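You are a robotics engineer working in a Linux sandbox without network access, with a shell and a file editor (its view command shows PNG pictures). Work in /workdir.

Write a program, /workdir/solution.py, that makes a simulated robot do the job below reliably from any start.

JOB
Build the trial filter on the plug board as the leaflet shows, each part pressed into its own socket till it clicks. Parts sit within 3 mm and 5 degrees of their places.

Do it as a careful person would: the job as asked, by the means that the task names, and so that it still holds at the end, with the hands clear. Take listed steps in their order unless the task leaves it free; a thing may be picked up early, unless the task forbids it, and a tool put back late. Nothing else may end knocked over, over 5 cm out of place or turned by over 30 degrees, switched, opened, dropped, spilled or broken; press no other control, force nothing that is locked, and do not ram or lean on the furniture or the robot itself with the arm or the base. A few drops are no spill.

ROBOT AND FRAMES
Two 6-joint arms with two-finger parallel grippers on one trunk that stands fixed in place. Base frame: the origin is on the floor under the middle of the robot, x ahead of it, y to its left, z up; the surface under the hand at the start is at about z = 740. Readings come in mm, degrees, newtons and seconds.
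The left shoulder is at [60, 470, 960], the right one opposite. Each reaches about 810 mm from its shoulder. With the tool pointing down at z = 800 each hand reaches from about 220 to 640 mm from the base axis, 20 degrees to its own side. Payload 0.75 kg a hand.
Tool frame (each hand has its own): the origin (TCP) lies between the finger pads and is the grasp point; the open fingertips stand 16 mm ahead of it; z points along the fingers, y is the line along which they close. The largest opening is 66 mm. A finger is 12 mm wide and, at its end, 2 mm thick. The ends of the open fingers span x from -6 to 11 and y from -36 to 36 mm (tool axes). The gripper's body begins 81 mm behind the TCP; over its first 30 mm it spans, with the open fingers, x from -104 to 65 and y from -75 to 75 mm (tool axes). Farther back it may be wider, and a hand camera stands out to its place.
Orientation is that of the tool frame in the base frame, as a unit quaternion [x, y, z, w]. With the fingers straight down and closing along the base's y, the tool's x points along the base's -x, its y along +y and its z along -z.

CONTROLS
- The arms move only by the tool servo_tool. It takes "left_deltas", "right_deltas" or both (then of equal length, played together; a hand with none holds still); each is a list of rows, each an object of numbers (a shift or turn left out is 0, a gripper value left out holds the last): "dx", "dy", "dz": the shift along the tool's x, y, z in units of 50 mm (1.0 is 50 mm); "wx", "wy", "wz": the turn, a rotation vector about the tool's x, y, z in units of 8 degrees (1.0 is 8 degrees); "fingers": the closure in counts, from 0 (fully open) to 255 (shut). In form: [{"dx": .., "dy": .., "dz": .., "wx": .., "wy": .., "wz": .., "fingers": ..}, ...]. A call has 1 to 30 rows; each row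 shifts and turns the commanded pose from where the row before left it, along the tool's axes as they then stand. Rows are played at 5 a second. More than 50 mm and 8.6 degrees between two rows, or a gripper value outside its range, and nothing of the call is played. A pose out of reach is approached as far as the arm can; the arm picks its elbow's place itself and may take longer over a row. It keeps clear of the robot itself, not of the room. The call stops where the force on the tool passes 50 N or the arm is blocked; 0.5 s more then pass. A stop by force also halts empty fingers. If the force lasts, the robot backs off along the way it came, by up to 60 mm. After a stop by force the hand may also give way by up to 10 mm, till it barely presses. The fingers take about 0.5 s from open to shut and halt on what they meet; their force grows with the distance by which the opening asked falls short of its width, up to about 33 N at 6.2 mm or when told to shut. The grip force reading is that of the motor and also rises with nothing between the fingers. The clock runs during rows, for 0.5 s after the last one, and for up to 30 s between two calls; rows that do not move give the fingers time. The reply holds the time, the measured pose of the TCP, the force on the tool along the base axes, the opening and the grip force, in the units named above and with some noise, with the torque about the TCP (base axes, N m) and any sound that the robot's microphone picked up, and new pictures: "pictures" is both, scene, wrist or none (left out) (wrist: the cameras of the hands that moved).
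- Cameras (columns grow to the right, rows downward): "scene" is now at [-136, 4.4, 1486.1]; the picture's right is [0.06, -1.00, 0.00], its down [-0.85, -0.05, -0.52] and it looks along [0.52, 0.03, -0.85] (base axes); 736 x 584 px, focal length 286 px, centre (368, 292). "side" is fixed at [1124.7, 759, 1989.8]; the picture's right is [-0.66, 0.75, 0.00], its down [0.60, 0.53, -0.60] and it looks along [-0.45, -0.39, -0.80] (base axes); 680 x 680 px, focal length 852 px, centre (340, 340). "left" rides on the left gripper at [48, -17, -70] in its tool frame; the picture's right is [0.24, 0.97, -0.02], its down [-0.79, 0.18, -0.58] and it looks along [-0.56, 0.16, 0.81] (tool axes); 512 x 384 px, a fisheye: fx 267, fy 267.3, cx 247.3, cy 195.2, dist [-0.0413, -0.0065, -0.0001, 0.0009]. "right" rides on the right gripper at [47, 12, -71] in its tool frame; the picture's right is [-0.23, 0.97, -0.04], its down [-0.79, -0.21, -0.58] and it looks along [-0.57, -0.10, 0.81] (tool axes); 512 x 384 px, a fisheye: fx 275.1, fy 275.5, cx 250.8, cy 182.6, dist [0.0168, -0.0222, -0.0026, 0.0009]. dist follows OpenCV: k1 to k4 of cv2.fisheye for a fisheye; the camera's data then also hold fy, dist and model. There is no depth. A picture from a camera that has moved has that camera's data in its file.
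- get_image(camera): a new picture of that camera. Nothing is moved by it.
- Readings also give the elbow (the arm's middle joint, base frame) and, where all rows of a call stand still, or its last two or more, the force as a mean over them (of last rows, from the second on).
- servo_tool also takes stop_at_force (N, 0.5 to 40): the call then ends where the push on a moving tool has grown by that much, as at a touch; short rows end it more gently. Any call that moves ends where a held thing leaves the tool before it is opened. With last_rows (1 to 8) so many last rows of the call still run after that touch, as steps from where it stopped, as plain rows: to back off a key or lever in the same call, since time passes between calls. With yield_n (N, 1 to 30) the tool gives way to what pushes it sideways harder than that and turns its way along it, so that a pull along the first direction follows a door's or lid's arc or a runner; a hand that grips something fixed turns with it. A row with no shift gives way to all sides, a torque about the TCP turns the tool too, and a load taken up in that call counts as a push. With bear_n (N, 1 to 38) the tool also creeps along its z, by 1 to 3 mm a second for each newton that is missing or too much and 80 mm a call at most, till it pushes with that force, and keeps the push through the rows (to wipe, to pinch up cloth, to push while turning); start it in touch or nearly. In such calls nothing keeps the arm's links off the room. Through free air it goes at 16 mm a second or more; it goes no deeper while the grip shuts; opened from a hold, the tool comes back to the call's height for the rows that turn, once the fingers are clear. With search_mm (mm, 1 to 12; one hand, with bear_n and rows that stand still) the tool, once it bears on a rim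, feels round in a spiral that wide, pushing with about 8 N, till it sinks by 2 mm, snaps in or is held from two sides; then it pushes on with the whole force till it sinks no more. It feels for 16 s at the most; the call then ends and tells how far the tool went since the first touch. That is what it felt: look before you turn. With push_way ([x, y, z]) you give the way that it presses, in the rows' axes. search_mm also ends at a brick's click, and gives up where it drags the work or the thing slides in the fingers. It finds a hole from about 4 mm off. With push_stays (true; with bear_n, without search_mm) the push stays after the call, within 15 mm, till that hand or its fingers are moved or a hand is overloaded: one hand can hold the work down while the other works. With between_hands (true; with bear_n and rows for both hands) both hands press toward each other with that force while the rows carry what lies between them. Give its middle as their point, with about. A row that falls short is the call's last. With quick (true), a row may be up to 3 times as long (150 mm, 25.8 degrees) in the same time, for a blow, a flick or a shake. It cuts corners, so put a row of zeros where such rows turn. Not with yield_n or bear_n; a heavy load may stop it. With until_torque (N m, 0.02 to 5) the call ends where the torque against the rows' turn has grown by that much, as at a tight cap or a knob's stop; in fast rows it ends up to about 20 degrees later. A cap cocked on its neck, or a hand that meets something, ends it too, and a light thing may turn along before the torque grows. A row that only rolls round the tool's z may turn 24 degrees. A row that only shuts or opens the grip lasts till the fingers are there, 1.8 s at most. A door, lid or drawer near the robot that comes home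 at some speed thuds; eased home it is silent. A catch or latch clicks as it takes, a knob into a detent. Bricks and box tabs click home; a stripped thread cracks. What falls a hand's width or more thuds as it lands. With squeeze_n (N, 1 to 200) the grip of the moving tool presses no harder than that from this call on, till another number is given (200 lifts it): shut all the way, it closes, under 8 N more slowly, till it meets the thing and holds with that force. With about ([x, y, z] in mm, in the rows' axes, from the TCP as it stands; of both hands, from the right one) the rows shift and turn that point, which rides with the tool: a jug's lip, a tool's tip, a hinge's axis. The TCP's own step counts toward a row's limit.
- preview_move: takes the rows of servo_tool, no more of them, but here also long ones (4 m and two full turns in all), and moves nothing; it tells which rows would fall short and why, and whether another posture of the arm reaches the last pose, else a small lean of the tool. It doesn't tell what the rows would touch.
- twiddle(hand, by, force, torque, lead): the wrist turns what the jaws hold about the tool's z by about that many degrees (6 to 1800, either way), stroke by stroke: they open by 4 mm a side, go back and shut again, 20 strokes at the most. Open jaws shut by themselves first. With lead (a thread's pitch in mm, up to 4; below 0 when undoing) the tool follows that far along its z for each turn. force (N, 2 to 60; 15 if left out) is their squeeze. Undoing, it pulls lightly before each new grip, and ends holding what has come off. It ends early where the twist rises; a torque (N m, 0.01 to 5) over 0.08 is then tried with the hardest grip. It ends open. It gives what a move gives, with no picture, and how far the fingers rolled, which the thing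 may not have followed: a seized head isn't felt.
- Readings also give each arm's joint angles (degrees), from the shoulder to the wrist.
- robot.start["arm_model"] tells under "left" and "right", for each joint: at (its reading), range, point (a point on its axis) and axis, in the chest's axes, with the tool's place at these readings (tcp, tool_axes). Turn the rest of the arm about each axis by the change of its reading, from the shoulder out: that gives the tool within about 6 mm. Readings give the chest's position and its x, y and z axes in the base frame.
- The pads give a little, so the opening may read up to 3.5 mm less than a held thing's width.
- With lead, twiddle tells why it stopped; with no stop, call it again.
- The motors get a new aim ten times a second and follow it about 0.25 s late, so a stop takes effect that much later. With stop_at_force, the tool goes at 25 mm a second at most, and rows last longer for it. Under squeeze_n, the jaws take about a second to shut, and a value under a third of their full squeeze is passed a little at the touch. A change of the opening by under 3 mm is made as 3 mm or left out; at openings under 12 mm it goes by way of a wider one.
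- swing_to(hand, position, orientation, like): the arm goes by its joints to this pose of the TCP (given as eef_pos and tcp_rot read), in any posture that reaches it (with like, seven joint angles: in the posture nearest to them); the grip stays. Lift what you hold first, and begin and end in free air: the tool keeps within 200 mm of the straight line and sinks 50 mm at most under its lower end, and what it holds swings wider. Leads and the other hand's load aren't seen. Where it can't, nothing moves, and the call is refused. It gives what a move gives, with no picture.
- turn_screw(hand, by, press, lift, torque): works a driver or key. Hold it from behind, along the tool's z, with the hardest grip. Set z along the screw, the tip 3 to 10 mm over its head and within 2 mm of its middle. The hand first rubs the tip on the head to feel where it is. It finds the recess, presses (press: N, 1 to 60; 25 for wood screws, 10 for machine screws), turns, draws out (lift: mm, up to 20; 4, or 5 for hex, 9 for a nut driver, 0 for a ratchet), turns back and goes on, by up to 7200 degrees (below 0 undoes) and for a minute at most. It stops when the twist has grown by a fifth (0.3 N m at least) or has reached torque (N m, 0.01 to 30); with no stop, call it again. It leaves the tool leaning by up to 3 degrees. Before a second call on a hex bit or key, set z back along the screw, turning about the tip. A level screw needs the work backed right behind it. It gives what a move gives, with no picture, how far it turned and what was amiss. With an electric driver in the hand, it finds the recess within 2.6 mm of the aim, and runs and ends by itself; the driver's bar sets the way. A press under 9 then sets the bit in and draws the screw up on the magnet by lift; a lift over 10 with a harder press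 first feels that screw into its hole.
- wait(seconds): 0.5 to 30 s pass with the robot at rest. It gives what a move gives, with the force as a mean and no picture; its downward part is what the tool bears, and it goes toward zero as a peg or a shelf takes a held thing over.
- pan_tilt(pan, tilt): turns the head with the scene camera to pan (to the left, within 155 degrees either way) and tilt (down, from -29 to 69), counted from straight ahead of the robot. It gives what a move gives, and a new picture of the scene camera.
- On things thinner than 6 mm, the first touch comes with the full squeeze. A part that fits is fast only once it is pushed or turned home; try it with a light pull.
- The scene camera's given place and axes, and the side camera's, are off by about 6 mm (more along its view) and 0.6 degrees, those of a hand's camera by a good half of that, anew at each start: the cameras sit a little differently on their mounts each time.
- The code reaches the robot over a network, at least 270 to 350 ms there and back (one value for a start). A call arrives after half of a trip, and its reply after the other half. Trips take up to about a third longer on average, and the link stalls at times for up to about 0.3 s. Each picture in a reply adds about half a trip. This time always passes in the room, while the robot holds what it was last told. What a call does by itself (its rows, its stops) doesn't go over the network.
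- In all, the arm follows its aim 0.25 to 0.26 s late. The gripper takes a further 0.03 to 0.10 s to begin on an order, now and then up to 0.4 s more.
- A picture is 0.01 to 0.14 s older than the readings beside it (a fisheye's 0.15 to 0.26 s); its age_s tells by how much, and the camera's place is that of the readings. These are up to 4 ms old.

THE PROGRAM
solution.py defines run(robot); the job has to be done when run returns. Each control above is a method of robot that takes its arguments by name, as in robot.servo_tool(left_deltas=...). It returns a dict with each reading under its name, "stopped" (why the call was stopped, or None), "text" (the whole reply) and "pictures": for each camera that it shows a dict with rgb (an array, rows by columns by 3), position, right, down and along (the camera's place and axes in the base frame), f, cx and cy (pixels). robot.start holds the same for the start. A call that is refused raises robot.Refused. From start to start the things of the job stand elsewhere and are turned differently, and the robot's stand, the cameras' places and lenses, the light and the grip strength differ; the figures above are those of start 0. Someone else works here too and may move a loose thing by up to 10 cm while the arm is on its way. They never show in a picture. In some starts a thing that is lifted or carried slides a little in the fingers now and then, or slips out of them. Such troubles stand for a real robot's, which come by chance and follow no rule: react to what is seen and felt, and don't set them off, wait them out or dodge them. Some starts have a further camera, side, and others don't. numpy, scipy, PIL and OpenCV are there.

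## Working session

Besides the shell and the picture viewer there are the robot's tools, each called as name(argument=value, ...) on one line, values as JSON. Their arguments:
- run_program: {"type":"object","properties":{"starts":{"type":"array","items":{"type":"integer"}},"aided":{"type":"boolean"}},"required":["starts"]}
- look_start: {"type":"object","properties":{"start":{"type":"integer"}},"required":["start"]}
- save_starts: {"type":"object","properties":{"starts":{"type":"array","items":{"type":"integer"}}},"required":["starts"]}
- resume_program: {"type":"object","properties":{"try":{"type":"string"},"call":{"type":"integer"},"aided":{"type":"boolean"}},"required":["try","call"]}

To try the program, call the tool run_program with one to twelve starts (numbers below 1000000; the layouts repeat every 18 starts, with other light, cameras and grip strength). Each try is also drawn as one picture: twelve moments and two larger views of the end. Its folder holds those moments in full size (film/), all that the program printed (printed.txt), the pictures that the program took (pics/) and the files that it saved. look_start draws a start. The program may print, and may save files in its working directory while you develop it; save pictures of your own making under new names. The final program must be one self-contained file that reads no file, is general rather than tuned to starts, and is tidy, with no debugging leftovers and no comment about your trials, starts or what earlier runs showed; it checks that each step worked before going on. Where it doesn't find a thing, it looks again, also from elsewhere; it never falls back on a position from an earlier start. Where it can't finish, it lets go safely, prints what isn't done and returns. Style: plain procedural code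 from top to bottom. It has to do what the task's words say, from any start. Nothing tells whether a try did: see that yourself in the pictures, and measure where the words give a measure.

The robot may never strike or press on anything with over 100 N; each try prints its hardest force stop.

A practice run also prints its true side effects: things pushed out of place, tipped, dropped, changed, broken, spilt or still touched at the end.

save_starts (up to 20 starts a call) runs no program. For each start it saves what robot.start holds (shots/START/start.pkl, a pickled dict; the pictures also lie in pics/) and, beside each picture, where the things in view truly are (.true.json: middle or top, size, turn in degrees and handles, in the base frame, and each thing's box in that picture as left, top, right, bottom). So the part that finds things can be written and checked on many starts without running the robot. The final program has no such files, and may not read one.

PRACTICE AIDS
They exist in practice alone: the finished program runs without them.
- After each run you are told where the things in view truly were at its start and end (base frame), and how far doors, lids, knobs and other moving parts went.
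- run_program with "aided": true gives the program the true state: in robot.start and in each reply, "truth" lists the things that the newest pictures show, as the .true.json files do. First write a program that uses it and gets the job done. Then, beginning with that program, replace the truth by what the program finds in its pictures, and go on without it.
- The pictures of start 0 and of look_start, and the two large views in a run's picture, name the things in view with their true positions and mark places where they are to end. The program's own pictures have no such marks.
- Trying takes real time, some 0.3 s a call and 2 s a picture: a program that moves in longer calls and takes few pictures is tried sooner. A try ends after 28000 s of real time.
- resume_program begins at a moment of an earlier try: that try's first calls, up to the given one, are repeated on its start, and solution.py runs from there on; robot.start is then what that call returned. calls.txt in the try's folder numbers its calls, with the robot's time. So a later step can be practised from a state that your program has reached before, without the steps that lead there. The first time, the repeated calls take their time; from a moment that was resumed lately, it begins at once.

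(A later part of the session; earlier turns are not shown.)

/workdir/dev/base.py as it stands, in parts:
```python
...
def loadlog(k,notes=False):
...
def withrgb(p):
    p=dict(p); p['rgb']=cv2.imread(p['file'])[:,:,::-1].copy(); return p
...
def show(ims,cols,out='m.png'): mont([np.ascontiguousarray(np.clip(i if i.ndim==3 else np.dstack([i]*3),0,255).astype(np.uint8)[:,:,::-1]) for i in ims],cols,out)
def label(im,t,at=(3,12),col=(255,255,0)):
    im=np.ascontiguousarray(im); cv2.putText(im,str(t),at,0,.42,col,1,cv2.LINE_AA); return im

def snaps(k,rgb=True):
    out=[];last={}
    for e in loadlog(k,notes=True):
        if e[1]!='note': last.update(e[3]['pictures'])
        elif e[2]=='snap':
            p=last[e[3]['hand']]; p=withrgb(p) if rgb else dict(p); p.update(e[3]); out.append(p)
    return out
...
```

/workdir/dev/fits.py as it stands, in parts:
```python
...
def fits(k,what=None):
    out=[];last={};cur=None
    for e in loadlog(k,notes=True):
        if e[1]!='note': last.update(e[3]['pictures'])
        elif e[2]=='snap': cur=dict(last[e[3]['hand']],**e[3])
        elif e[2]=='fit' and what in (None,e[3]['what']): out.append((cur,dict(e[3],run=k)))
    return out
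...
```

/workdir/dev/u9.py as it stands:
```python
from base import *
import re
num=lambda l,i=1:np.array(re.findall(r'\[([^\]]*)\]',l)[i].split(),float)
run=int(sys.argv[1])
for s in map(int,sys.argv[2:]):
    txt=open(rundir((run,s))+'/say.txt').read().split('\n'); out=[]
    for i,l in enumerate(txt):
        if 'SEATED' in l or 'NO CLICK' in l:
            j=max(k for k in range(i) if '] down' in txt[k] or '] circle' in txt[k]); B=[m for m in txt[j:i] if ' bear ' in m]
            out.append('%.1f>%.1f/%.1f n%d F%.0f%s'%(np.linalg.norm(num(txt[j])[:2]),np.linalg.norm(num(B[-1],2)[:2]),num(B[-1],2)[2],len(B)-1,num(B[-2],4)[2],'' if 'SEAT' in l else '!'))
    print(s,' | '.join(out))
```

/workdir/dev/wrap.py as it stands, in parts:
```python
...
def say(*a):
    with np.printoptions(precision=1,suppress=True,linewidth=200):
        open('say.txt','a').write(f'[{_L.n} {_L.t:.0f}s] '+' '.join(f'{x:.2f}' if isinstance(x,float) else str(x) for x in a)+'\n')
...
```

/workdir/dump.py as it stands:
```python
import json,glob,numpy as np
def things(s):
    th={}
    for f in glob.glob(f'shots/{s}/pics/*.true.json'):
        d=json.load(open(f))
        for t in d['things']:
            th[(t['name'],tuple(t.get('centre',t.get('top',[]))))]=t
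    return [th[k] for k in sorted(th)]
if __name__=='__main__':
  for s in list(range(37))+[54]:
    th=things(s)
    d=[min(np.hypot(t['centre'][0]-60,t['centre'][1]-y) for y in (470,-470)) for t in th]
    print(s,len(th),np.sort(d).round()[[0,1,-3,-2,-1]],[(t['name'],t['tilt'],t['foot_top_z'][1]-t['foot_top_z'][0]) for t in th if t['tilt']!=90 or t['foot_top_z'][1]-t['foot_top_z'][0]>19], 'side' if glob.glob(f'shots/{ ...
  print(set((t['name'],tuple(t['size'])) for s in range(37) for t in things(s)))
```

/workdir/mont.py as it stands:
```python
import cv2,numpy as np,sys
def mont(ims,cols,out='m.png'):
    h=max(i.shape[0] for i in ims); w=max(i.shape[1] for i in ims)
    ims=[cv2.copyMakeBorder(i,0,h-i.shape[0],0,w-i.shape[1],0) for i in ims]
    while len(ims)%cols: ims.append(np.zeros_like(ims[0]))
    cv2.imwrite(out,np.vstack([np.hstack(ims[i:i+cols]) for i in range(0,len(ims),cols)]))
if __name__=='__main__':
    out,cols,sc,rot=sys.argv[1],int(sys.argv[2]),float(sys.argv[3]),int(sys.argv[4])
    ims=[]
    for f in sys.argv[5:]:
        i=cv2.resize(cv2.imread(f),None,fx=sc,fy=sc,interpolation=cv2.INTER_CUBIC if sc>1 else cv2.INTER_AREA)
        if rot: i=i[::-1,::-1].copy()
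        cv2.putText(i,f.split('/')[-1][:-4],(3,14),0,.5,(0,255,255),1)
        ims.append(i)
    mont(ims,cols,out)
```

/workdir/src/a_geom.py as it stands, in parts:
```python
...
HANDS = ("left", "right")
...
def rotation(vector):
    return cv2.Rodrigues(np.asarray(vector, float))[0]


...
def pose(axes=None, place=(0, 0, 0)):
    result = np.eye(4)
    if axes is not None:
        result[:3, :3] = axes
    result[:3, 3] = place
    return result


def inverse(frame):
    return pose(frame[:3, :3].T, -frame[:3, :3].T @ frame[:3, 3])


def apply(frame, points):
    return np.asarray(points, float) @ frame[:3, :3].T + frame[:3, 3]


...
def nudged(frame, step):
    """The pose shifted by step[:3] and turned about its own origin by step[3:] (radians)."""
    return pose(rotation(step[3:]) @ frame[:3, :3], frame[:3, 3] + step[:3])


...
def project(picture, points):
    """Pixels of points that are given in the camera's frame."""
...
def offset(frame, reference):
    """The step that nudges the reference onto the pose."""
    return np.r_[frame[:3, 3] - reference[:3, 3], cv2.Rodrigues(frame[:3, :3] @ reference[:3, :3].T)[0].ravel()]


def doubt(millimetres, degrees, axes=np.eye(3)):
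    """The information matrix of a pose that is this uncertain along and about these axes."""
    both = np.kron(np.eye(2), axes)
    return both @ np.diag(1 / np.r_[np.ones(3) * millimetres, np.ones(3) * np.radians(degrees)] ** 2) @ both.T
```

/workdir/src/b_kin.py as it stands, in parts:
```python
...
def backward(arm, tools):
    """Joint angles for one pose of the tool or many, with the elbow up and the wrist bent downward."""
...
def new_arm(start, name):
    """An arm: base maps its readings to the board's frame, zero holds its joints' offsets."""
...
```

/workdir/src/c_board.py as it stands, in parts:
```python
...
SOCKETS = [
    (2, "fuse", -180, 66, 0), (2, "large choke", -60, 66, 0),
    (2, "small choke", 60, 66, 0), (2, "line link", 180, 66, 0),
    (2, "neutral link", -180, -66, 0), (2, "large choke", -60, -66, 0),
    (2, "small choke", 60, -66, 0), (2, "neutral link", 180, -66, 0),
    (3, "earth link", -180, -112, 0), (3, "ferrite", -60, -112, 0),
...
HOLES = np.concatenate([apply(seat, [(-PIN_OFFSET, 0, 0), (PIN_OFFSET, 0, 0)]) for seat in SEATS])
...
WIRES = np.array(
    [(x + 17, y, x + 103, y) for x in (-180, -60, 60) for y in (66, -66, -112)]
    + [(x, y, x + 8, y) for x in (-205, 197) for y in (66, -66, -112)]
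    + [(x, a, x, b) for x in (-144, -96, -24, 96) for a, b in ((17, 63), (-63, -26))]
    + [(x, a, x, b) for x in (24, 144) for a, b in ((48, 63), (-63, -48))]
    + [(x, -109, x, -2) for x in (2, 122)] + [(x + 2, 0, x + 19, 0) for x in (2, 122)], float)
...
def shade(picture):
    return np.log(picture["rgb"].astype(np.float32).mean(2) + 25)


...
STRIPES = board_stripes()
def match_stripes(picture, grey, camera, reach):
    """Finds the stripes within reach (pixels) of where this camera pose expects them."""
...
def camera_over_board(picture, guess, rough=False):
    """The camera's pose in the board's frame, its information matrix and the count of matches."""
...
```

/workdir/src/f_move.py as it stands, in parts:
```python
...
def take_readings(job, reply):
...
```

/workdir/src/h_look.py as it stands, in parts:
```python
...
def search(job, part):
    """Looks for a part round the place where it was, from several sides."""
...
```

```bash
cd /workdir/dev && cat > v6.py <<'EOF'
from base import *
def aims_of(k):
    """replays the commanded aims: list of (call, hand, aims rows, joints after, stopped)"""
    L=loadlog(k); arms={n:new_arm(L[0][3],n) for n in HANDS}; cmd={}; out=[]
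    job=SimpleNamespace(arms=list(arms.values()),clicked=False)
    for n,name,kw,r,_ in L[1:]:
        if name=='get_image': continue
        take_readings(job,r)
        if name=='swing_to':
            cmd[kw['hand']]=pose(Rotation.from_quat(kw['orientation']).as_matrix(),kw['position'])
        elif name=='servo_tool':
            h='left' if 'left_deltas' in kw else 'right'; T=cmd[h]; rows=[]
            for row in kw[h+'_deltas']:
                T=T@pose(rotation(np.radians(8*np.array([row[c] for c in ('wx','wy','wz')]))),50*np.array([row[c] for c in ('dx','dy','dz')])); rows.append(T)
            cmd[h]=T; out.append((n,h,backward(arms[h],np.array(rows)),arms[h].joints.copy(),r['stopped'],np.array(r[h+'_ft_force'])))
    return out
if __name__=='__main__':
    k=(int(sys.argv[1]),int(sys.argv[2])); A=aims_of(k); last={}
    for n,h,aims,q,st,F in A:
        if any(int(a)<=n<=int(b) for a,b in zip(sys.argv[3::2],sys.argv[4::2])): print(n,h,len(aims),'daim',np.degrees(aims[-1]-last[h][0]),'dq',np.degrees(q-last[h][1]),'a-q',np.degrees(aims[-1]-q))
        last[h]=(aims[-1],q)
EOF
python v6.py 19 25 1048 1055 1105 1113; python v6.py 19 54 3232 3238 304 312; grep settle ../runs/019_start54/say.txt | grep -E '^\[323[2-8] '
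```

```text
1048 right 26 daim [-10.63 -15.97  31.78  12.07  -8.27 180.2 ] dq [-10.91 -18.05  31.32  12.91  -8.19 178.52] a-q [ 0.74 -1.23  0.83 -0.87  1.04  1.55]
1049 right 4 daim [ 0.7  -1.24  0.53 -2.14  0.1   2.4 ] dq [ 0.41  0.26  0.38 -2.33 -0.16  2.89] a-q [ 1.03 -2.73  0.98 -0.69  1.3   1.06]
1050 right 2 daim [ 0.67 -0.21  0.39 -0.37  0.72  0.91] dq [ 0.4   0.03  0.68 -0.18  0.07  0.6 ] a-q [ 1.3  -2.97  0.7  -0.88  1.95  1.36]
1051 right 2 daim [ 0.35 -0.24 -1.15 -0.23  0.67  0.43] dq [ 0.66 -0.28 -0.18 -0.73  1.01  0.99] a-q [ 0.99 -2.92 -0.27 -0.37  1.6   0.81]
1052 right 2 daim [-1.37  0.    0.    0.65 -2.1  -1.39] dq [-1.07  0.01 -0.26  1.12 -1.4  -1.9 ] a-q [ 0.69 -2.93 -0.02 -0.83  0.9   1.31]
1053 right 2 daim [ 0.33 -0.    0.71 -0.24  0.59  0.27] dq [-0.02 -0.05 -0.03 -0.12 -0.02  0.26] a-q [ 1.03 -2.88  0.72 -0.95  1.51  1.32]
1054 right 2 daim [ 0.7   0.    0.22 -0.44  0.99  0.95] dq [ 0.6  -0.19  0.17 -0.24  0.99  0.47] a-q [ 1.13 -2.7   0.77 -1.14  1.51  1.8 ]
1055 right 2 daim [ 0.22  2.32  0.09 -0.24  0.2   0.57] dq [ 0.29  0.49  0.19 -0.74  0.11  1.27] a-q [ 1.06 -0.86  0.67 -0.64  1.6   1.11]
1105 right 24 daim [ -9.68 -11.83  21.95   5.61 -26.08 164.83] dq [ -9.8  -13.47  21.67   5.97 -25.58 164.08] a-q [ 0.88 -1.2   0.45 -0.81  1.11  1.09]
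1106 right 4 daim [ 0.58  1.04  0.24 -2.01  0.25  2.5 ] dq [ 0.21  0.88  0.14 -1.88 -0.37  2.43] a-q [ 1.25 -1.04  0.55 -0.94  1.73  1.16]
1107 right 2 daim [ 0.83 -1.59  0.   -0.54  1.06  0.99] dq [ 1.08  0.04 -0.   -0.34  1.41  0.87] a-q [ 1.   -2.68  0.55 -1.14  1.38  1.28]
1108 right 2 daim [ 0.   -0.36  0.   -0.27 -0.    0.  ] dq [-0.01 -0.02 -0.02 -0.69  0.09  0.3 ] a-q [ 1.01 -3.02  0.57 -0.71  1.29  0.98]
1109 right 2 daim [ 0.   -0.34  0.    0.88 -1.78  0.  ] dq [ 0.01 -0.49  0.14  0.82 -1.51 -0.19] a-q [ 1.   -2.87  0.43 -0.65  1.03  1.17]
1110 right 2 daim [-0.    0.    0.   -0.25  0.59  0.  ] dq [-0.01 -0.02 -0.01 -0.37  0.09  0.23] a-q [ 1.01 -2.85  0.44 -0.53  1.52  0.94]
1111 right 2 daim [ 0. -0.  0.  0.  1. -0.] dq [ 0.01 -0.04  0.1  -0.33  0.61  0.38] a-q [ 1.   -2.81  0.34 -0.2   1.91  0.56]
1112 right 2 daim [-0.    2.3  -0.76  0.25  0.51 -0.  ] dq [-0.01  0.56 -0.18  0.49  0.84 -0.22] a-q [ 1.01 -1.08 -0.24 -0.45  1.59  0.78]
1113 right 2 daim [-0.   -1.59 -0.   -0.25 -2.1  -0.  ] dq [ 0.07  0.02 -0.1   0.33 -1.22 -0.16] a-q [ 0.94 -2.69 -0.14 -1.03  0.71  0.94]
304 left 23 daim [  -0.53    7.79   -6.06    5.9   -30.68 -150.29] dq [  -0.47    5.23   -6.54    5.5   -30.7  -149.62] a-q [-0.16 -0.56  0.35  0.52 -0.13 -0.59]
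305 left 4 daim [-0.17  0.9   0.24  1.82 -0.48 -2.1 ] dq [-0.09  0.87  0.34  1.91 -0.48 -2.47] a-q [-0.24 -0.54  0.26  0.43 -0.12 -0.21]
306 left 2 daim [-0.05  0.25  0.    0.   -0.    0.  ] dq [-0.03  0.57 -0.02  0.22 -0.08 -0.29] a-q [-0.26 -0.85  0.27  0.21 -0.04  0.08]
307 left 2 daim [ 0.   -2.37  0.    0.    0.37  0.  ] dq [-0.01 -0.04 -0.02 -0.7   0.48  0.9 ] a-q [-0.25 -3.19  0.29  0.91 -0.15 -0.82]
308 left 2 daim [ 0.   -0.17  0.    0.45 -0.4  -0.59] dq [-0.1  -0.06  0.01  0.19  0.13 -0.31] a-q [-0.15 -3.31  0.28  1.17 -0.68 -1.1 ]
309 left 2 daim [ 0.38 -0.13  0.    0.3  -0.38 -0.34] dq [ 0.15 -0.28  0.01  0.79 -0.72 -0.82] a-q [ 0.08 -3.16  0.27  0.68 -0.33 -0.62]
310 left 2 daim [-0.31  2.35 -0.   -0.84  0.77  0.  ] dq [-0.01  0.1  -0.02 -0.19  0.3  -0.39] a-q [-0.21 -0.91  0.29  0.03  0.15 -0.23]
311 left 2 daim [-0.05  0.   -0.   -0.18  0.    1.2 ] dq [-0.01  0.06 -0.03 -0.48  0.23  1.09] a-q [-0.25 -0.97  0.32  0.33 -0.09 -0.12]
312 left 2 daim [-0.04  0.    0.    0.36 -0.4  -0.  ] dq [-0.1  -0.02  0.03  0.19  0.07  0.11] a-q [-0.19 -0.95  0.29  0.5  -0.55 -0.23]
3232 right 18 daim [  58.38   76.58  -63.98  -47.66  -10.61 -103.86] dq [  57.54   76.89  -67.27  -45.74   -9.11 -105.2 ] a-q [ 0.47 -3.7   3.23 -1.91 -0.37  1.26]
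3233 right 9 daim [-7.2  -2.09  2.55 29.7  -6.91 17.73] dq [-7.03 -1.33  1.07 29.34 -5.1  17.32] a-q [ 0.31 -4.45  4.71 -1.55 -2.18  1.67]
3234 right 2 daim [ 0.29 -2.69  3.81 -1.13 -1.59  1.24] dq [ 0.2  -0.96  4.42 -1.06 -2.42  1.51] a-q [ 0.39 -6.18  4.1  -1.62 -1.36  1.41]
3235 right 2 daim [ 0.21 -2.39  0.28 -0.28  1.92 -0.  ] dq [ 0.09 -2.02  0.69 -0.24  1.33  0.12] a-q [ 0.51 -6.55  3.68 -1.67 -0.77  1.29]
3236 right 2 daim [ 0.14 -0.77 -4.9  -0.   -0.3   0.  ] dq [ 0.17 -0.94 -3.89 -0.12  0.02  0.16] a-q [ 0.48 -6.38  2.68 -1.55 -1.09  1.13]
3237 right 2 daim [-0.   -0.    0.75  0.   -0.74 -0.  ] dq [ 0.01 -0.22  0.57  0.03 -1.23  0.12] a-q [ 0.47 -6.17  2.85 -1.58 -0.6   1.01]
3238 right 2 daim [ 0.    5.63  2.38 -0.    1.04  0.  ] dq [ 0.15  1.94  2.03 -0.27  1.01 -0.1 ] a-q [ 0.32 -2.47  3.2  -1.31 -0.56  1.11]
[3233 7540s]    settle [-3.7  1.8 17.5] [ -4.7  39.5 -47.7  14.1  19.9 -15.6]
[3234 7542s]    settle [-5.8 11.4 28.4] [-2.6 29.9 -3.4  3.5 -4.3 -0.5]
[3235 7543s]    settle [-1.2  9.9 11.5] [-1.7  9.7  3.5  1.2  9.1  0.7]
[3236 7544s]    settle [  4.7 -14.7 -17.1] [ -0.    0.3 -35.5  -0.    9.2   2.3]
[3237 7545s]    settle [  4.  -17.3 -16.6] [  0.1  -1.9 -29.8   0.3  -3.1   3.5]
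[3238 7547s]    settle [-3.8  5.5 12.3] [ 1.6 17.5 -9.5 -2.4  7.   2.5]
```

```bash
cd /workdir/dev && cat > v7.py <<'EOF'
import re,glob,sys,numpy as np
np.set_printoptions(precision=1,suppress=True,linewidth=170)
for d in sorted(sum((glob.glob(f'/workdir/runs/{int(r):03d}_*') for r in sys.argv[1:]),[])):
    S=[];H=[];last=None
    for l in open(d+'/say.txt'):
        if m:=re.search(r'snap (\w+) (\d+) (\d+) \[(.*?)\]',l): last=(int(m[3]),np.array(m[4].split(),float))
        if m:=re.search(r"plan \('(\w+)', (\d+),",l): grip=int(m[2]); first=True
        if (m:=re.search(r' held ([\d.]+) \[(.*?)\]',l)) and first:
            first=False; S.append((last[0],*last[1][:3]))
            if not 75<grip<115: H.append((float(m[1]),*np.array(m[2].split(),float)))
    S=np.array(S);H=np.array(H); print(d[-11:],len(S),'matches min',S[:,0].min(),'offset max',np.abs(S[:,1:]).max(0),'last5',S[-5:,1:].mean(0),'held',np.round(100*np.sort(H[:,0])[:4]),'pitch',np.sort(np.abs(H[:,5]))[-3:])
EOF
python v7.py 18 19; cat ../src/c_board.py | sed -n '1,178p' | grep -n -A45 'def camera_over_board'
```

```text
018_start10 20 matches min 23.0 offset max [0.8 1.4 3.3] last5 [-0.1 -0.1 -0. ] held [87. 88. 90. 92.] pitch [4.5 5.5 9. ]
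018_start12 20 matches min 0.0 offset max [2.2 1.3 2.7] last5 [ 0.   0.1 -0.1] held [89. 91. 92. 99.] pitch [1.4 4.8 8.5]
018_start13 20 matches min 21.0 offset max [2.1 1.2 2.9] last5 [-0.2 -0.1 -0.3] held [ 65.  93.  93. 101.] pitch [1.5 8.5 9.5]
018_start14 20 matches min 25.0 offset max [1.1 1.5 3.1] last5 [ 0.2 -0.1 -0.4] held [ 89.  91.  94. 104.] pitch [1.6 8.  9.1]
018_start15 7 matches min 26.0 offset max [0.7 0.9 1.2] last5 [ 0.1 -0.4 -0.3] held [ 93.  96. 102. 122.] pitch [0.8 1.  8.8]
/018_start9 20 matches min 0.0 offset max [2.8 1.8 3.2] last5 [ 0.5 -0.5 -0.1] held [ 94.  94. 100. 105.] pitch [1.3 1.6 9.2]
019_start16 28 matches min 24.0 offset max [0.7 1.6 3.1] last5 [-0.   0.1 -0.3] held [89. 91. 93. 95.] pitch [1.3 1.7 1.7]
019_start17 20 matches min 26.0 offset max [0.7 1.3 3.1] last5 [-0.1 -0.2  0.7] held [92. 97. 97. 98.] pitch [1.  8.9 9.1]
019_start19 21 matches min 23.0 offset max [2.5 1.3 2.7] last5 [ 0.4 -0.2  0.2] held [84. 89. 94. 96.] pitch [2.  2.1 8.3]
019_start20 20 matches min 0.0 offset max [1.4 1.7 2.8] last5 [ 0.3 -0.2 -0.4] held [ 91.  95.  97. 103.] pitch [1.5 1.6 7.8]
019_start21 23 matches min 19.0 offset max [0.8 1.  2.8] last5 [ 0.1  0.2 -0.5] held [77. 91. 96. 97.] pitch [1.3 9.  9.1]
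019_start22 47 matches min 26.0 offset max [2.  1.2 3.1] last5 [ 0.1  0.2 -0.1] held [50. 88. 90. 90.] pitch [2.4 8.8 9.3]
019_start23 20 matches min 0.0 offset max [1.2 1.4 3.2] last5 [-0.2 -0.2  0.8] held [87. 90. 96. 99.] pitch [5.2 9.1 9.1]
019_start24 19 matches min 0.0 offset max [0.5 1.3 2.7] last5 [ 0.  -0.1  0.3] held [92. 94. 97. 97.] pitch [1.3 1.5 8.7]
019_start25 36 matches min 23.0 offset max [2.  1.2 3.1] last5 [-0.3 -0.1  0.3] held [82. 84. 86. 89.] pitch [2.  4.4 6. ]
019_start54 99 matches min 0.0 offset max [3.8 1.7 2.3] last5 [-0.  -0.3  0.2] held [80. 84. 91. 92.] pitch [1.6 1.7 5.1]
163:def camera_over_board(picture, guess, rough=False):
164-    """The camera's pose in the board's frame, its information matrix and the count of matches."""
165-    grey = shade(picture)
166-    best = (guess, np.zeros((6, 6)), 0)
167-    for camera in rough_cameras(picture, grey, guess) if rough else [guess]:
168-        for reach, spread in ((12, 3), (8, 1.5), (5, 0.8), (3, 0.4), (3, 0.25)):
169-            points, seen, normal = match_stripes(picture, grey, camera, reach)
170-
171-            def misses(trial):
172-                return np.sum((project(picture, apply(inverse(trial), points)) - seen) * normal, 1)
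173-
174-            camera, known = fit_pose(misses, camera, guess, doubt(15, 3) if rough else doubt(3, 0.8), spread)
175-        count = np.sum(np.abs(misses(camera)) < 0.45)
176-        if count > max(best[2], 24 if rough else 17, 0.62 * len(points)):
177-            best = (camera, known, count)
178-    return best
```

```bash
cd /workdir && for r in 018_start9 018_start10 018_start13 019_start23; do awk '/=====/{k=$4" "$5} /snap (left|right)/{s=$0} / held /{gsub(/[\[\]]/," ",s); n=split(s,a," "); h=$0; gsub(/[\[\]]/," ",h); m=split(h,b," "); if(a[9]^2+a[8]^2+a[7]^2>2.5||a[6]==0||b[9]^2>16) print k,"|",a[4],a[5],a[6],a[7],a[8],a[9],a[10],a[11],a[12],"|",b[4],b[5],b[6],b[7],b[9]}' runs/$r/say.txt; echo; done; cd dev; python u9.py 18 9 10 12 13 14 | tail -5
```

```text
2 small | right 86 46 -0.2 -1.3 -1.5 0.2 -0.2 -0.1 | 1.14 0.1 0.1 0.1 1.
1 large | left 117 43 0.4 -0.4 -0.6 0.1 0.1 0. | 1.00 -0. -0. -0.1 9.2
19 1 | right 289 32 2.2 -0.4 -0.3 -0. 0. -0. | 1.19 -1.7 0. -0.5 0.7
8 earth | left 513 0 0. 0. 0. 0. 0. 0. | 0.94 -0.6 0.1 1.2 0.4
11 earth | right 544 23 2.8 -0.9 -3.2 -0.7 1.1 -1.1 | 1.23 -0.2 0.1 0.2 1.6
10 earth | left 583 77 -0.1 -1.8 2.3 -0.5 -0.2 -0.3 | 0.94 -0.4 0.1 0.3 0.8
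10 earth | left 595 75 0.2 -1.8 2.3 -0.6 -0.1 -0.2 | 0.93 -0.3 0.1 0.2 0.2
10 earth | left 602 0 0. 0. 0. 0. 0. 0. | 0.94 -0.4 0.2 0.2 0.5

2 small | right 88 59 -0.3 -1.4 -1.5 0.1 -0.1 -0.1 | 1.07 0.9 0.2 0.6 1.2
5 large | left 152 112 0.2 -0.3 -0.1 0. 0. -0. | 1.01 1.1 0.2 0.8 9.
4 neutral | left 207 76 0.3 0.1 -0.3 0.1 -0. 0. | 1.14 2.7 -0.1 3.7 5.5
14 film | left 389 73 -0.1 -0.2 -0.1 0.1 -0.1 0.1 | 0.88 -1.5 -0. 2.8 4.5
11 earth | right 510 43 -0.7 0.3 -3.3 1. -0.4 -0.5 | 1.25 -1. 0.1 -0.4 0.7
10 earth | left 540 76 -0. -1.1 3.3 -0.8 -0.2 -0.3 | 1.10 -0.7 0. -0.3 0.4
10 earth | left 548 78 -0. -1.1 3.2 -0.8 -0.3 -0.3 | 1.00 -0.4 0.1 -0.1 1.6

0 fuse | left 59 28 0.3 -1. -1.6 -0.1 -0. -0.1 | 0.93 -1. 0.1 -0.8 -0.1
2 small | right 87 50 -0.2 -0.8 -1.6 0.2 -0.2 -0.2 | 1.22 -0.5 0.2 -0.2 0.9
1 large | left 117 46 0.5 -0.7 -0.6 -0.1 0.1 -0. | 0.93 -0.2 0.1 -0.1 9.5
5 large | left 198 133 0.6 -0.6 -0.6 0. 0.1 0. | 1.08 0.5 0.3 0.2 8.5
19 1 | right 315 38 2.1 -0.4 -0.3 -0. -0.1 0. | 1.17 -0.3 0.3 0.1 0.6
19 1 | right 327 0 0. 0. 0. 0. 0. 0. | 1.20 -0.3 0.2 0.1 0.2
11 earth | right 562 41 -0.4 1. -2.9 0.8 -0.3 -0.4 | 1.04 0.1 -0.4 0.2 0.4
10 earth | right 624 73 -0.5 -1.2 1.2 -0.1 -0.2 -0.2 | 1.01 -0.2 0.1 0.1 0.3

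1 large | left 91 47 0.2 -0.1 -0.4 -0.1 0.1 0.1 | 1.03 0.7 0. 0.1 9.1
5 large | left 168 127 0.1 -0.2 -0.2 -0.1 0.1 0. | 1.11 0.6 0.1 0.3 9.1
19 1 | left 275 0 0. 0. 0. 0. 0. 0. | 1.29 -0.5 0.3 -0.1 1.
14 film | left 397 75 -0.2 -0.3 -0.2 0.1 -0.1 0.1 | 1.05 0.4 -0.1 1.6 5.2
11 earth | right 546 0 0. 0. 0. 0. 0. 0. | 1.25 -0.6 -0. 0.2 0.6
10 earth | left 570 79 -0.3 -1.4 3.2 -0.8 -0.2 -0.4 | 1.16 -0.7 0.2 0. 1.1

9 1.0>0.0/0.5 n2 F28 | 0.9>0.2/0.7 n2 F30 | 0.7>0.2/0.4 n2 F24 | 0.5>0.1/0.5 n2 F23 | 0.4>0.2/0.2 n2 F25 | 0.5>0.3/0.2 n2 F25 | 0.8>0.1/0.3 n2 F29 | 0.7>0.1/0.6 n2 F24 | 0.6>0.4/0.8 n3 F24 | 2.1>0.6/0.6 n2 F24 | 0.8>0.2/0.1 n2 F21 | 0.8>0.1/0.3 n3 F26 | 0.6>0.1/0.2 n2 F23 | 0.8>0.1/0.2 n2 F27 | 0.6>0.2/0.3 n2 F22 | 0.7>0.1/0.3 n2 F27 | 0.4>0.2/0.2 n2 F23 | 0.7>0.1/0.1 n1 F17 | 0.6>0.1/0.2 n1 F12 | 1.8>0.0/0.0 n1 F21
10 0.7>0.2/0.2 n2 F25 | 0.6>0.6/0.0 n2 F26 | 0.7>0.3/0.3 n2 F29 | 0.3>0.4/-0.4 n1 F12 | 0.5>0.2/0.2 n2 F21 | 0.5>0.3/0.2 n2 F24 | 0.5>0.4/0.2 n2 F27 | 0.2>0.4/0.1 n1 F13 | 0.6>0.3/-0.0 n2 F28 | 0.6>0.2/0.2 n1 F16 | 0.9>0.3/0.5 n2 F32 | 0.9>0.3/0.3 n2 F23 | 0.9>0.2/0.2 n1 F17 | 1.2>0.1/0.1 n1 F14 | 1.2>0.3/0.3 n2 F25 | 0.9>0.1/0.2 n2 F23 | 0.4>0.2/0.2 n2 F24 | 0.7>0.1/-0.0 n1 F9 | 3.9>0.5/-0.1 n2 F18 | 0.8>0.1/0.2 n2 F27
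12 0.5>0.1/-0.1 n1 F18 | 0.4>0.5/-0.4 n2 F24 | 0.4>0.1/-0.1 n2 F27 | 0.9>0.6/-0.5 n2 F25 | 0.2>0.2/-0.1 n2 F25 | 0.5>0.3/-0.2 n2 F25 | 0.8>0.1/-0.0 n2 F27 | 0.6>0.3/-0.3 n1 F13 | 0.2>0.3/-0.4 n2 F23 | 0.7>0.5/-0.2 n3 F25 | 0.5>0.2/-0.2 n3 F29 | 0.7>0.2/-0.1 n2 F24 | 0.8>0.4/-0.1 n3 F29 | 0.3>0.1/-0.1 n3 F23 | 0.6>0.0/-0.0 n2 F27 | 0.1>0.0/-0.1 n1 F10 | 0.3>0.1/-0.1 n1 F8 | 2.4>0.5/-0.4 n1 F8 | 0.6>0.2/-0.0 n2 F30 | 0.4>0.4/-0.4 n1 F18
13 1.6>0.9/-0.5 n2 F28 | 0.9>0.4/0.5 n2 F26 | 0.7>1.1/-0.4 n2 F24 | 0.2>0.1/0.4 n1 F16 | 0.5>0.1/0.5 n2 F27 | 0.7>0.9/-0.1 n2 F25 | 0.3>0.3/0.2 n1 F12 | 0.8>0.5/-0.0 n1 F16 | 0.7>0.3/0.3 n2 F19 | 1.0>0.1/0.3 n2 F23 | 0.6>0.6/-0.2 n2 F19 | 0.5>0.6/-0.4 n3 F24 | 0.9>0.3/0.3 n2 F23 | 0.7>0.5/-0.5 n3 F26 | 0.4>0.3/-0.0 n1 F14 | 0.4>0.2/-0.2 n1 F15 | 1.2>0.2/0.4 n1 F20 | 1.8>0.4/0.0 n1 F20 | 0.9>0.6/-0.1 n1 F15 | 0.9>0.2/0.3 n1 F21
14 1.0>1.2/-0.6 n3 F25 | 0.5>0.4/-0.1 n1 F12 | 0.9>0.9/-0.4 n3 F26 | 1.1>0.5/0.7 n2 F24 | 0.7>0.7/-0.7 n2 F19 | 0.6>0.8/-0.7 n3 F26 | 0.6>0.5/0.2 n1 F12 | 0.8>0.0/0.2 n1 F14 | 0.4>0.4/-0.3 n2 F30 | 0.4>0.3/0.6 n1 F16 | 0.3>0.3/-0.2 n1 F15 | 0.5>0.5/-0.2 n2 F24 | 0.2>0.3/-0.3 n2 F30 | 0.3>0.4/0.4 n2 F26 | 0.7>0.4/0.6 n3 F29 | 0.8>0.2/0.5 n2 F26 | 0.6>0.6/-0.3 n2 F23 | 0.6>0.2/-0.2 n1 F17 | 0.4>0.5/-0.2 n1 F12 | 0.2>0.0/0.5 n2 F26
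```

```bash
cd /workdir && sed -n '1,162p' src/c_board.py
```

```text
# ---------------------------------------------------------------- the plug board

# Board frame: x to the reader's right, y away from the reader, z up from the printed face.
BOARD_BOX = (-225.0, 225.0, -137.0, 97.0)
ROUGH_BOARD_HEIGHT = 767.0  # in the base frame; only for the first look, the hands' cameras then measure it
# The leaflet's step, the part, and the socket's x, y and turn.
SOCKETS = [
    (2, "fuse", -180, 66, 0), (2, "large choke", -60, 66, 0),
    (2, "small choke", 60, 66, 0), (2, "line link", 180, 66, 0),
    (2, "neutral link", -180, -66, 0), (2, "large choke", -60, -66, 0),
    (2, "small choke", 60, -66, 0), (2, "neutral link", 180, -66, 0),
    (3, "earth link", -180, -112, 0), (3, "ferrite", -60, -112, 0),
    (3, "earth link", 60, -112, 0), (3, "earth link", 180, -112, 0),
    (3, "varistor", -144, 0, 90), (3, "resistor", -96, 0, 90),
    (3, "film capacitor", -24, 0, 90), (3, "film capacitor", 96, 0, 90),
    (3, "4.7 nF capacitor", 24, 22, 90), (3, "4.7 nF capacitor", 24, -22, 90),
    (3, "1 nF capacitor", 144, 22, 90), (3, "1 nF capacitor", 144, -22, 90),
]
SEATS = [pose(turn(Z, angle), (x, y, 0)) for _, _, x, y, angle in SOCKETS]
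PIN_OFFSET = 9.5
PAD_HALF = 14.5
HOLES = np.concatenate([apply(seat, [(-PIN_OFFSET, 0, 0), (PIN_OFFSET, 0, 0)]) for seat in SEATS])
# The printed wires, from end to end.
WIRES = np.array(
    [(x + 17, y, x + 103, y) for x in (-180, -60, 60) for y in (66, -66, -112)]
    + [(x, y, x + 8, y) for x in (-205, 197) for y in (66, -66, -112)]
    + [(x, a, x, b) for x in (-144, -96, -24, 96) for a, b in ((17, 63), (-63, -26))]
    + [(x, a, x, b) for x in (24, 144) for a, b in ((48, 63), (-63, -48))]
    + [(x, -109, x, -2) for x in (2, 122)] + [(x + 2, 0, x + 19, 0) for x in (2, 122)], float)


def board_print():
    """The board's print in shades of grey, a pixel to a millimetre, with the origin in the middle."""
    image = np.full((1600, 2400), 0.45, np.float32)

    def pixel(x, y):
        return int(1200 + 4 * x), int(800 + 4 * y)

    cv2.rectangle(image, pixel(*BOARD_BOX[::2]), pixel(*BOARD_BOX[1::2]), 1.0, -1)
    for wire in WIRES:
        cv2.line(image, pixel(*wire[:2]), pixel(*wire[2:]), 0.3, 7)
    for x, y, _ in (seat[:3, 3] for seat in SEATS):
        cv2.rectangle(image, pixel(x - PAD_HALF, y - PAD_HALF), pixel(x + PAD_HALF, y + PAD_HALF), 0.75, -1)
    for x, y, _ in HOLES:
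        cv2.circle(image, pixel(x, y), 12, 0.2, -1)
    return cv2.resize(image, None, fx=0.25, fy=0.25, interpolation=cv2.INTER_AREA)


BOARD_PRINT = board_print()


def level_grid(box, step, height=0.0):
    """Points of a level grid; rows run along y and columns along x."""
    x, y = np.meshgrid(np.arange(box[0], box[1], step), np.arange(box[2], box[3], step))
    return np.stack([x, y, np.full(x.shape, height)], -1)


def band_pass(image, fine, coarse):
    return cv2.GaussianBlur(image, (0, 0), fine) - cv2.GaussianBlur(image, (0, 0), coarse)


def shade(picture):
    return np.log(picture["rgb"].astype(np.float32).mean(2) + 25)


def find_board(picture, height):
    """The board's rough pose in the base frame from a far picture, and how well it matches."""
    step = 3.0
    grid = level_grid((0, 950, -750, 750), step, height)
    view = sample(shade(picture), project(picture, apply(inverse(camera_pose(picture)), grid)), 4.0)
    view = np.clip(band_pass(view, 0.7, 6), -0.15, 0.15)
    patch = level_grid((-270, 271, -270, 271), step)
    soft = cv2.GaussianBlur(BOARD_PRINT, (0, 0), 1.5)
    best = (-1, None)
    for angle in np.arange(-180, 180, 1.5):
        local = patch @ turn(Z, angle)
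        wanted = np.clip(band_pass(np.log(sample(soft, local[..., :2] + (300, 200), 0.45)), 0.7, 6), -0.15, 0.15)
        _, score, _, (column, row) = cv2.minMaxLoc(cv2.matchTemplate(view, wanted, cv2.TM_CCORR))
        score /= np.sum(wanted ** 2)
        if score > best[0]:
            best = (score, pose(turn(Z, angle), grid[row + len(patch) // 2, column + len(patch) // 2]))
    return best[1], best[0]


def board_stripes():
    """Dark stripes of the print: their middles, the ways across them, and their widths."""
    stripes = []
    for wire in WIRES:
        a, b = np.r_[wire[:2], 0], np.r_[wire[2:], 0]
        for middle in np.linspace(a, b, int(np.linalg.norm(b - a) / 9) + 3)[1:-1]:
            stripes.append([*middle, *np.cross(unit(b - a), Z), 1.8])
    for hole in HOLES:
        stripes += [[*hole, *unit(way), 4.0] for way in (X, Y, X + Y, X - Y)]
    for seat in SEATS:
        stripes.append([*seat[:3, 3], *seat[:3, 1], 2 * PAD_HALF])
        stripes += [[*apply(seat, (0, y, 0)), *seat[:3, 0], 2 * PAD_HALF] for y in (-11, 11)]
    stripes = np.array(stripes)
    return stripes[:, :3], stripes[:, 3:6], stripes[:, 6]


STRIPES = board_stripes()


def match_stripes(picture, grey, camera, reach):
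    """Finds the stripes within reach (pixels) of where this camera pose expects them."""
    middle, across, width = STRIPES
    view = inverse(camera)
    pixel = project(picture, apply(view, middle))
    lengthwise = unit(project(picture, apply(view, middle + np.cross(across, Z))) - pixel)
    normal = lengthwise[:, ::-1] * (1, -1)
    scale = np.abs(np.sum((project(picture, apply(view, middle + across)) - pixel) * normal, 1))
    keep = in_view(picture, pixel, 6) & (scale > 0.3)
    middle, across, width, normal, scale, lengthwise = (
        values[keep] for values in (middle, across, width, normal, scale, lengthwise))
    shifts = np.arange(-reach, reach + 0.1, 0.5)
    half = np.maximum(width * scale / 2, 1.3)

    def profile(extra):
        lengths = (shifts + extra[:, None]) / scale[:, None]
        pixels = project(picture, apply(view, middle[:, None] + lengths[..., None] * across[:, None]))
        return sum(sample(grey, pixels + k * lengthwise[:, None], 3.0) for k in (-1, 0, 1)) / 3

    falling = profile(-half - 1.3) - profile(-half + 1.3)
    rising = profile(half + 1.3) - profile(half - 1.3)
    strength = np.sqrt(np.maximum(falling, 0) * np.maximum(rising, 0))
    shift, peak, index = peaks(strength, shifts)
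    rows = np.arange(len(index))
    even = np.abs(falling - rising)[rows, index] < 0.7 * peak
    found = (peak > 0.05) & even & (np.abs(shift) < reach - 0.4)
    seen = project(picture, apply(view, middle + (shift / scale)[:, None] * across))
    return middle[found], seen[found], normal[found]


def peaks(curves, shifts):
    """Where each row peaks, between the samples; its height; and the nearest sample."""
    index = np.clip(curves.argmax(1), 1, len(shifts) - 2)
    a, b, c = (curves[np.arange(len(index)), index + k] for k in (-1, 0, 1))
    fine = np.clip(0.5 * (c - a) / np.maximum(2 * b - a - c, 1e-9), -1, 1)
    return shifts[index] + fine * (shifts[1] - shifts[0]), b, index


def rough_cameras(picture, grey, camera):
    """Camera poses round the given one under which the board's print matches best."""
    step, reach = 2.0, 22
    soft = cv2.GaussianBlur(BOARD_PRINT, (0, 0), 1)
    wanted = np.log(sample(soft, level_grid((-240, 240, -152, 112), step)[..., :2] + (300, 200)))
    wanted = np.clip(band_pass(wanted, 1.2, 5), -0.12, 0.12)
    grid = level_grid(np.array([-240, 240, -152, 112]) + step * reach * np.array([-1, 1, -1, 1]), step)
    found = []
    for rise in (-16, 0, 16):
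        for lean in [np.zeros(3)] + [sign * axis for axis in (X, Y, Z, X + Y, X - Y) for sign in (1, -1)]:
            trial = nudged(camera, np.r_[0, 0, rise, np.radians(3) * lean])
            pixels = project(picture, apply(inverse(trial), grid))
            view = np.clip(band_pass(sample(grey, pixels), 1.2, 5), -0.12, 0.12)
            view *= cv2.erode(in_view(picture, pixels).astype(np.uint8), np.ones((15, 15)))
            _, score, _, corner = cv2.minMaxLoc(cv2.matchTemplate(view, wanted, cv2.TM_CCORR))
            found.append((score, shifted(trial, np.r_[step * (reach - np.array(corner)), 0])))
    return [trial for _, trial in sorted(found, key=lambda item: -item[0])[:4]]
```

```bash
cd /workdir/dev && cat > v8.py <<'EOF'
from fits import *
def overlay(p,guess,k=1.3):
    cam,known,count=camera_over_board(p,guess)
    im=big(gam(p['rgb'],.8),k)
    if not count: cam=guess
    pts,seen,nrm=match_stripes(p,shade(p),cam,3); e=np.sum((project(p,apply(inverse(cam),pts))-seen)*nrm,1)
    for s,n,x in zip(seen,nrm,e):
        a=(s+.5)*k-.5; cv2.line(im,tuple(np.round(a-4*n).astype(int).tolist()),tuple(np.round(a+4*n).astype(int).tolist()),(0,0,255) if abs(x)<.45 else (255,0,0),1)
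    return label(im,f"{p['call']} n={count}/{len(pts)} {offset(cam,guess)*[1,1,1,57,57,57]}",col=(255,0,255))
if __name__=='__main__':
    ims=[]
    for s,c in ((9,289),(9,544),(9,583),(10,510),(9,513),(13,87)):
        p=[p for p,f in fits((18,s),'held') if p['call']==c][0]; p=withrgb(p)
        mount=inverse(p['tool'])@p['pose']; guess=p['tools'][HANDS.index(p['hand'])]@mount
        ims.append(overlay(p,guess)); print(offset(p['pose'],guess)*[1,1,1,57,57,57], offset(p['tool'],p['tools'][HANDS.index(p['hand'])])[:3])
    show(ims,2)
EOF
python v8.py
```

```text
[ 1.61 -0.23 -0.36 -0.01 -0.03  0.01] [ 1.63 -0.23 -0.32]
[ 1.28 -0.24 -1.45 -0.35  0.41 -0.45] [ 0.47 -0.36 -0.92]
[ 0.11 -1.64  1.91 -0.39 -0.14 -0.26] [ 0.52 -1.68  1.29]
[ 0.11  0.7  -2.22  0.42 -0.08 -0.27] [ 0.51  0.86 -1.63]
[ 0. -0.  0.  0.  0.  0.] [ 0. -0.  0.]
[ 0.05 -0.11 -0.74  0.06 -0.1  -0.11] [ 0.26 -0.12 -0.62]
```

View /workdir/m.png

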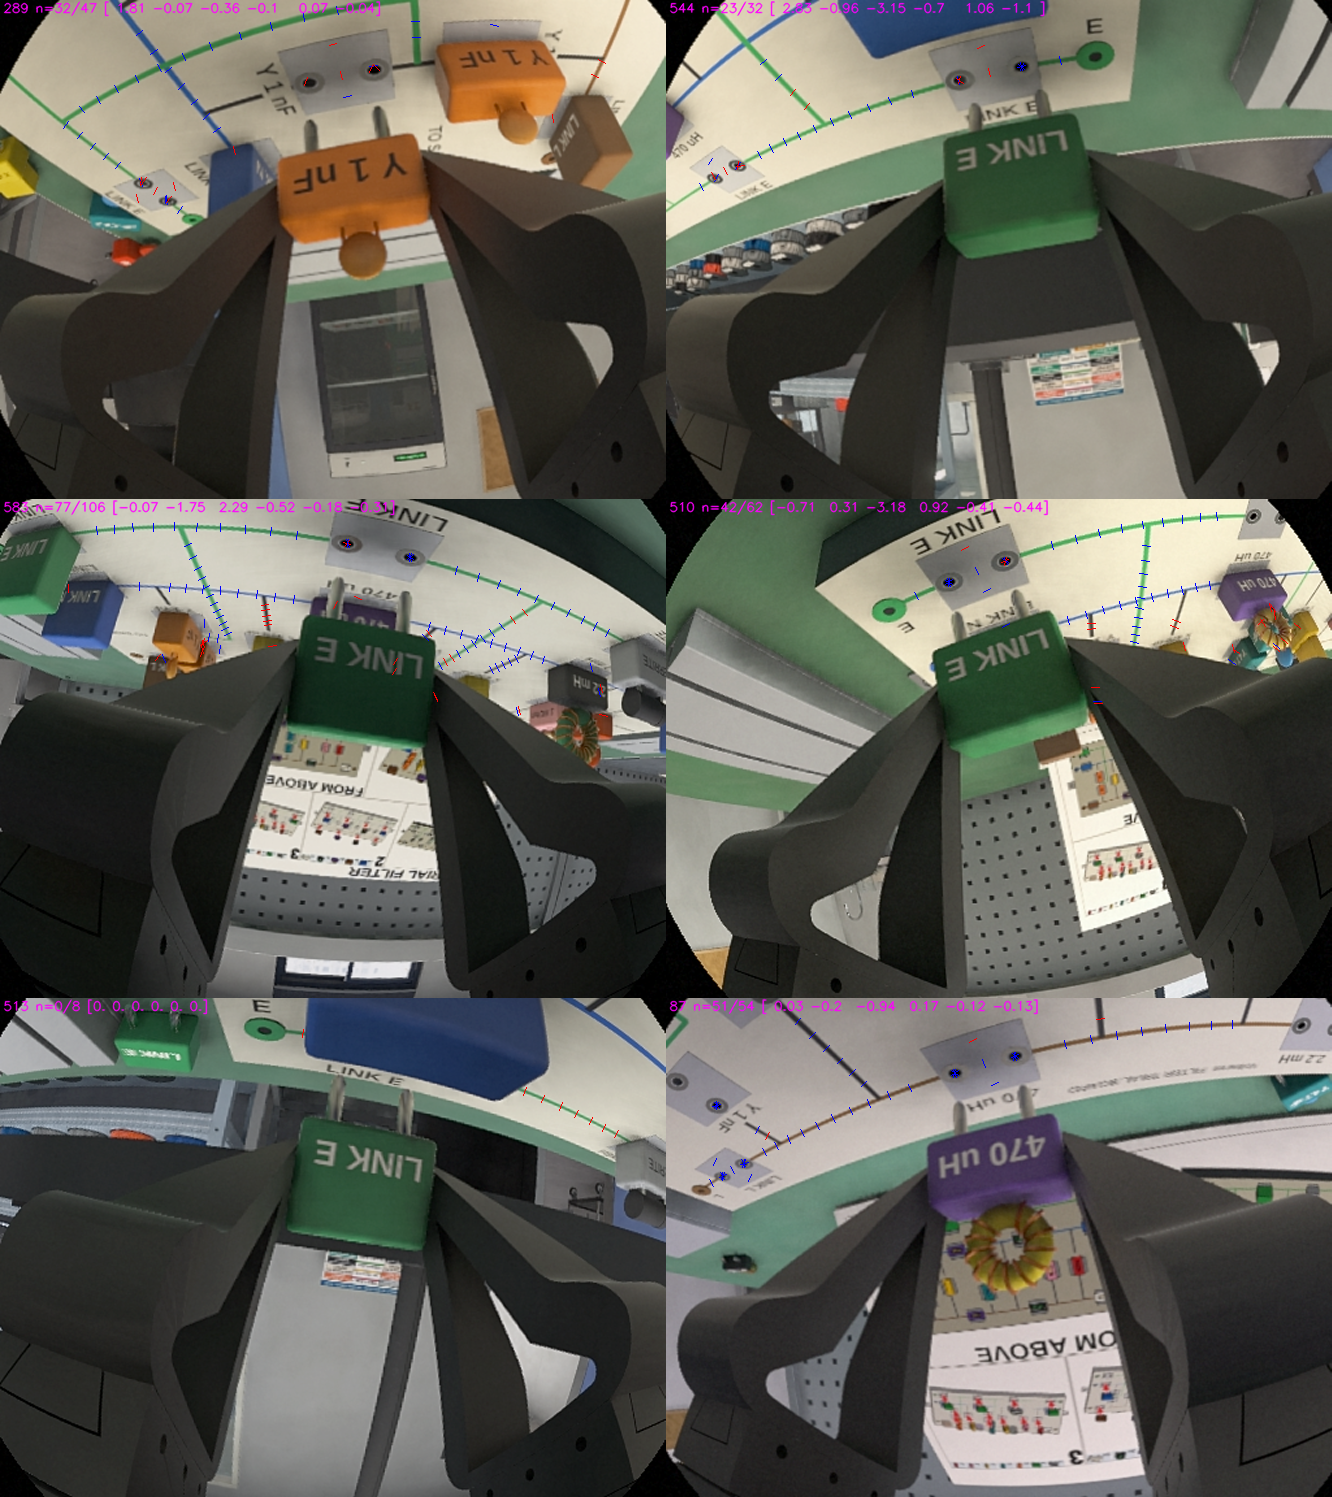

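```bash
cd /workdir/dev && cat > v9.py <<'EOF'
from base import *
M,A,W=STRIPES
# owner of each stripe
own=[]
for i,w in enumerate(WIRES): own+=[('w',i)]*(int(np.hypot(w[2]-w[0],w[3]-w[1])/9)+1)
for i in range(len(HOLES)): own+=[('h',i)]*4
for i in range(20): own+=[('p',i)]*3
assert len(own)==len(M)
nw=len(WIRES); NP=nw+80+40+2
D=np.zeros((len(M),3,NP))
for s,(t,i) in enumerate(own):
    if t=='w': D[s,:,i]=np.abs(A[s])
    if t=='h': D[s,0,nw+2*i]=D[s,1,nw+2*i+1]=1; D[s,2,-2]=1
    if t=='p': D[s,0,nw+80+2*i]=D[s,1,nw+80+2*i+1]=1; D[s,2,-1]=1
import base
M2=M+np.arange(len(M))[:,None]*1e-9*Z; base.STRIPES=(M2,A,W)
obs=[]
for k in [(18,s) for s in (9,10,12,13,14)]+[(19,s) for s in (17,19,20,23)]:
    for p in snaps(k,rgb=False):
        if p['matches']<40: continue
        p=withrgb(p); cam,_,n=camera_over_board(p,p['pose'])
        if not n: continue
        pts,seen,nrm=match_stripes(p,shade(p),cam,4); idx=np.round(pts[:,2]*1e9).astype(int)
        f=lambda c,P=pts:np.sum((project(p,apply(inverse(c),P))-seen)*nrm,1)
        r=f(cam); Jc=np.array([(f(nudged(cam,e*1e-4))-r)/1e-4 for e in np.eye(6)]).T
        Jx=np.array([(f(cam,pts+e*1e-3)-r)/1e-3 for e in np.eye(3)]).T
        obs.append((r,Jc,np.einsum('ni,nip->np',Jx,D[idx]).astype(np.float32)))
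print(len(obs))
x=np.zeros(NP); C=[np.zeros(6) for o in obs]
for it in range(8):
    H=np.eye(NP)/1.0**2; g=np.zeros(NP); H[nw:nw+32,nw:nw+32]*=300; keep=[]
    for (r,Jc,Jp),c in zip(obs,C):
        e=r+Jc@c+Jp@x; w=1/(1+(e/(1 if it<3 else .35))**2)**2/.25**2
        Hc=np.linalg.inv((Jc.T*w)@Jc+doubt(3,1)); B=(Jc.T*w)@Jp; bc=(Jc.T*w)@r
        H+=(Jp.T*w)@Jp-B.T@Hc@B; g+=(Jp.T*w)@r-B.T@Hc@bc; keep.append((Hc,B,bc))
    x=-np.linalg.solve(H,g); C=[-Hc@(bc+B@x) for Hc,B,bc in keep]
    print(it,np.median(np.abs(np.concatenate([r+Jc@c+Jp@x for (r,Jc,Jp),c in zip(obs,C)]))),np.median(np.abs(np.concatenate([o[0] for o in obs]))))
for i,w in enumerate(WIRES): print(w.astype(int),round(x[i],2),end=';\n' if i%3==2 else '; ')
print()
for i in range(20): print(SOCKETS[i][2:],x[nw+4*i:nw+4*i+4],x[nw+80+2*i:nw+82+2*i])
print(x[-2:])
EOF
timeout 550 python v9.py
```

```text
581
0 0.0759047147998916 0.1309659493641884
1 0.07203577118649476 0.1309659493641884
2 0.07200629557827401 0.1309659493641884
3 0.06696974305839992 0.1309659493641884
4 0.06586720670303405 0.1309659493641884
5 0.06557851704391607 0.1309659493641884
6 0.06548224967131472 0.1309659493641884
7 0.06544736595138118 0.1309659493641884
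[-163   66  -77   66] -0.28; [-163  -66  -77  -66] -0.25; [-163 -112  -77 -112] -0.27;
[-43  66  43  66] -0.27; [-43 -66  43 -66] -0.26; [ -43 -112   43 -112] -0.29;
[ 77  66 163  66] -0.26; [ 77 -66 163 -66] -0.26; [  77 -112  163 -112] -0.28;
[-205   66 -197   66] -0.28; [-205  -66 -197  -66] -0.26; [-205 -112 -197 -112] -0.27;
[197  66 205  66] -0.25; [197 -66 205 -66] -0.24; [ 197 -112  205 -112] -0.27;
[-144   17 -144   63] 0.22; [-144  -63 -144  -26] 0.23; [-96  17 -96  63] 0.26;
[-96 -63 -96 -26] 0.26; [-24  17 -24  63] 0.24; [-24 -63 -24 -26] 0.26;
[96 17 96 63] 0.26; [ 96 -63  96 -26] 0.28; [24 48 24 63] 0.28;
[ 24 -63  24 -48] 0.3; [144  48 144  63] 0.25; [144 -63 144 -48] 0.27;
[   2 -109    2   -2] 0.3; [ 122 -109  122   -2] -1.7; [ 4  0 21  0] -0.02;
[124   0 141   0] 0.01; 
(-180, 66, 0) [-0.01 -0.06  0.   -0.05] [-0.08 -0.29]
(-60, 66, 0) [-0.01  0.02 -0.01 -0.  ] [-0.07 -0.15]
(60, 66, 0) [-0.   -0.01 -0.   -0.02] [-0.12 -0.17]
(180, 66, 0) [-0.03  0.05  0.    0.03] [-0.1  -0.22]
(-180, -66, 0) [-0.03  0.03 -0.01  0.01] [-0.1   0.11]
(-60, -66, 0) [ 0.03 -0.   -0.    0.02] [-0.06  0.02]
(60, -66, 0) [ 0.  0.  0. -0.] [-0.1   0.06]
(180, -66, 0) [0.   0.01 0.02 0.  ] [-0.09  0.12]
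(-180, -112, 0) [-0.06  0.05  0.    0.01] [-0.11  0.11]
(-60, -112, 0) [-0.01  0.01  0.01 -0.  ] [-0.08  0.04]
(60, -112, 0) [ 0.   -0.    0.02 -0.01] [-0.05  0.07]
(180, -112, 0) [-0.    0.02 -0.01  0.02] [-0.09  0.08]
(-144, 0, 90) [-0.01 -0.   -0.   -0.  ] [ 0.04 -0.01]
(-96, 0, 90) [-0.01 -0.   -0.01 -0.01] [-0.07 -0.01]
(-24, 0, 90) [-0.    0.   -0.01  0.  ] [0.05 0.04]
(96, 0, 90) [-0.01  0.03 -0.    0.02] [0.05 0.06]
(24, 22, 90) [-0.02 -0.01 -0.01 -0.01] [-0.07 -0.09]
(24, -22, 90) [-0.   -0.01 -0.01 -0.03] [-0.09  0.05]
(144, 22, 90) [-0.01  0.02 -0.01  0.02] [-0.07 -0.08]
(144, -22, 90) [0.03 0.   0.03 0.02] [-0.07  0.08]
[-0.05 -0.22]
```

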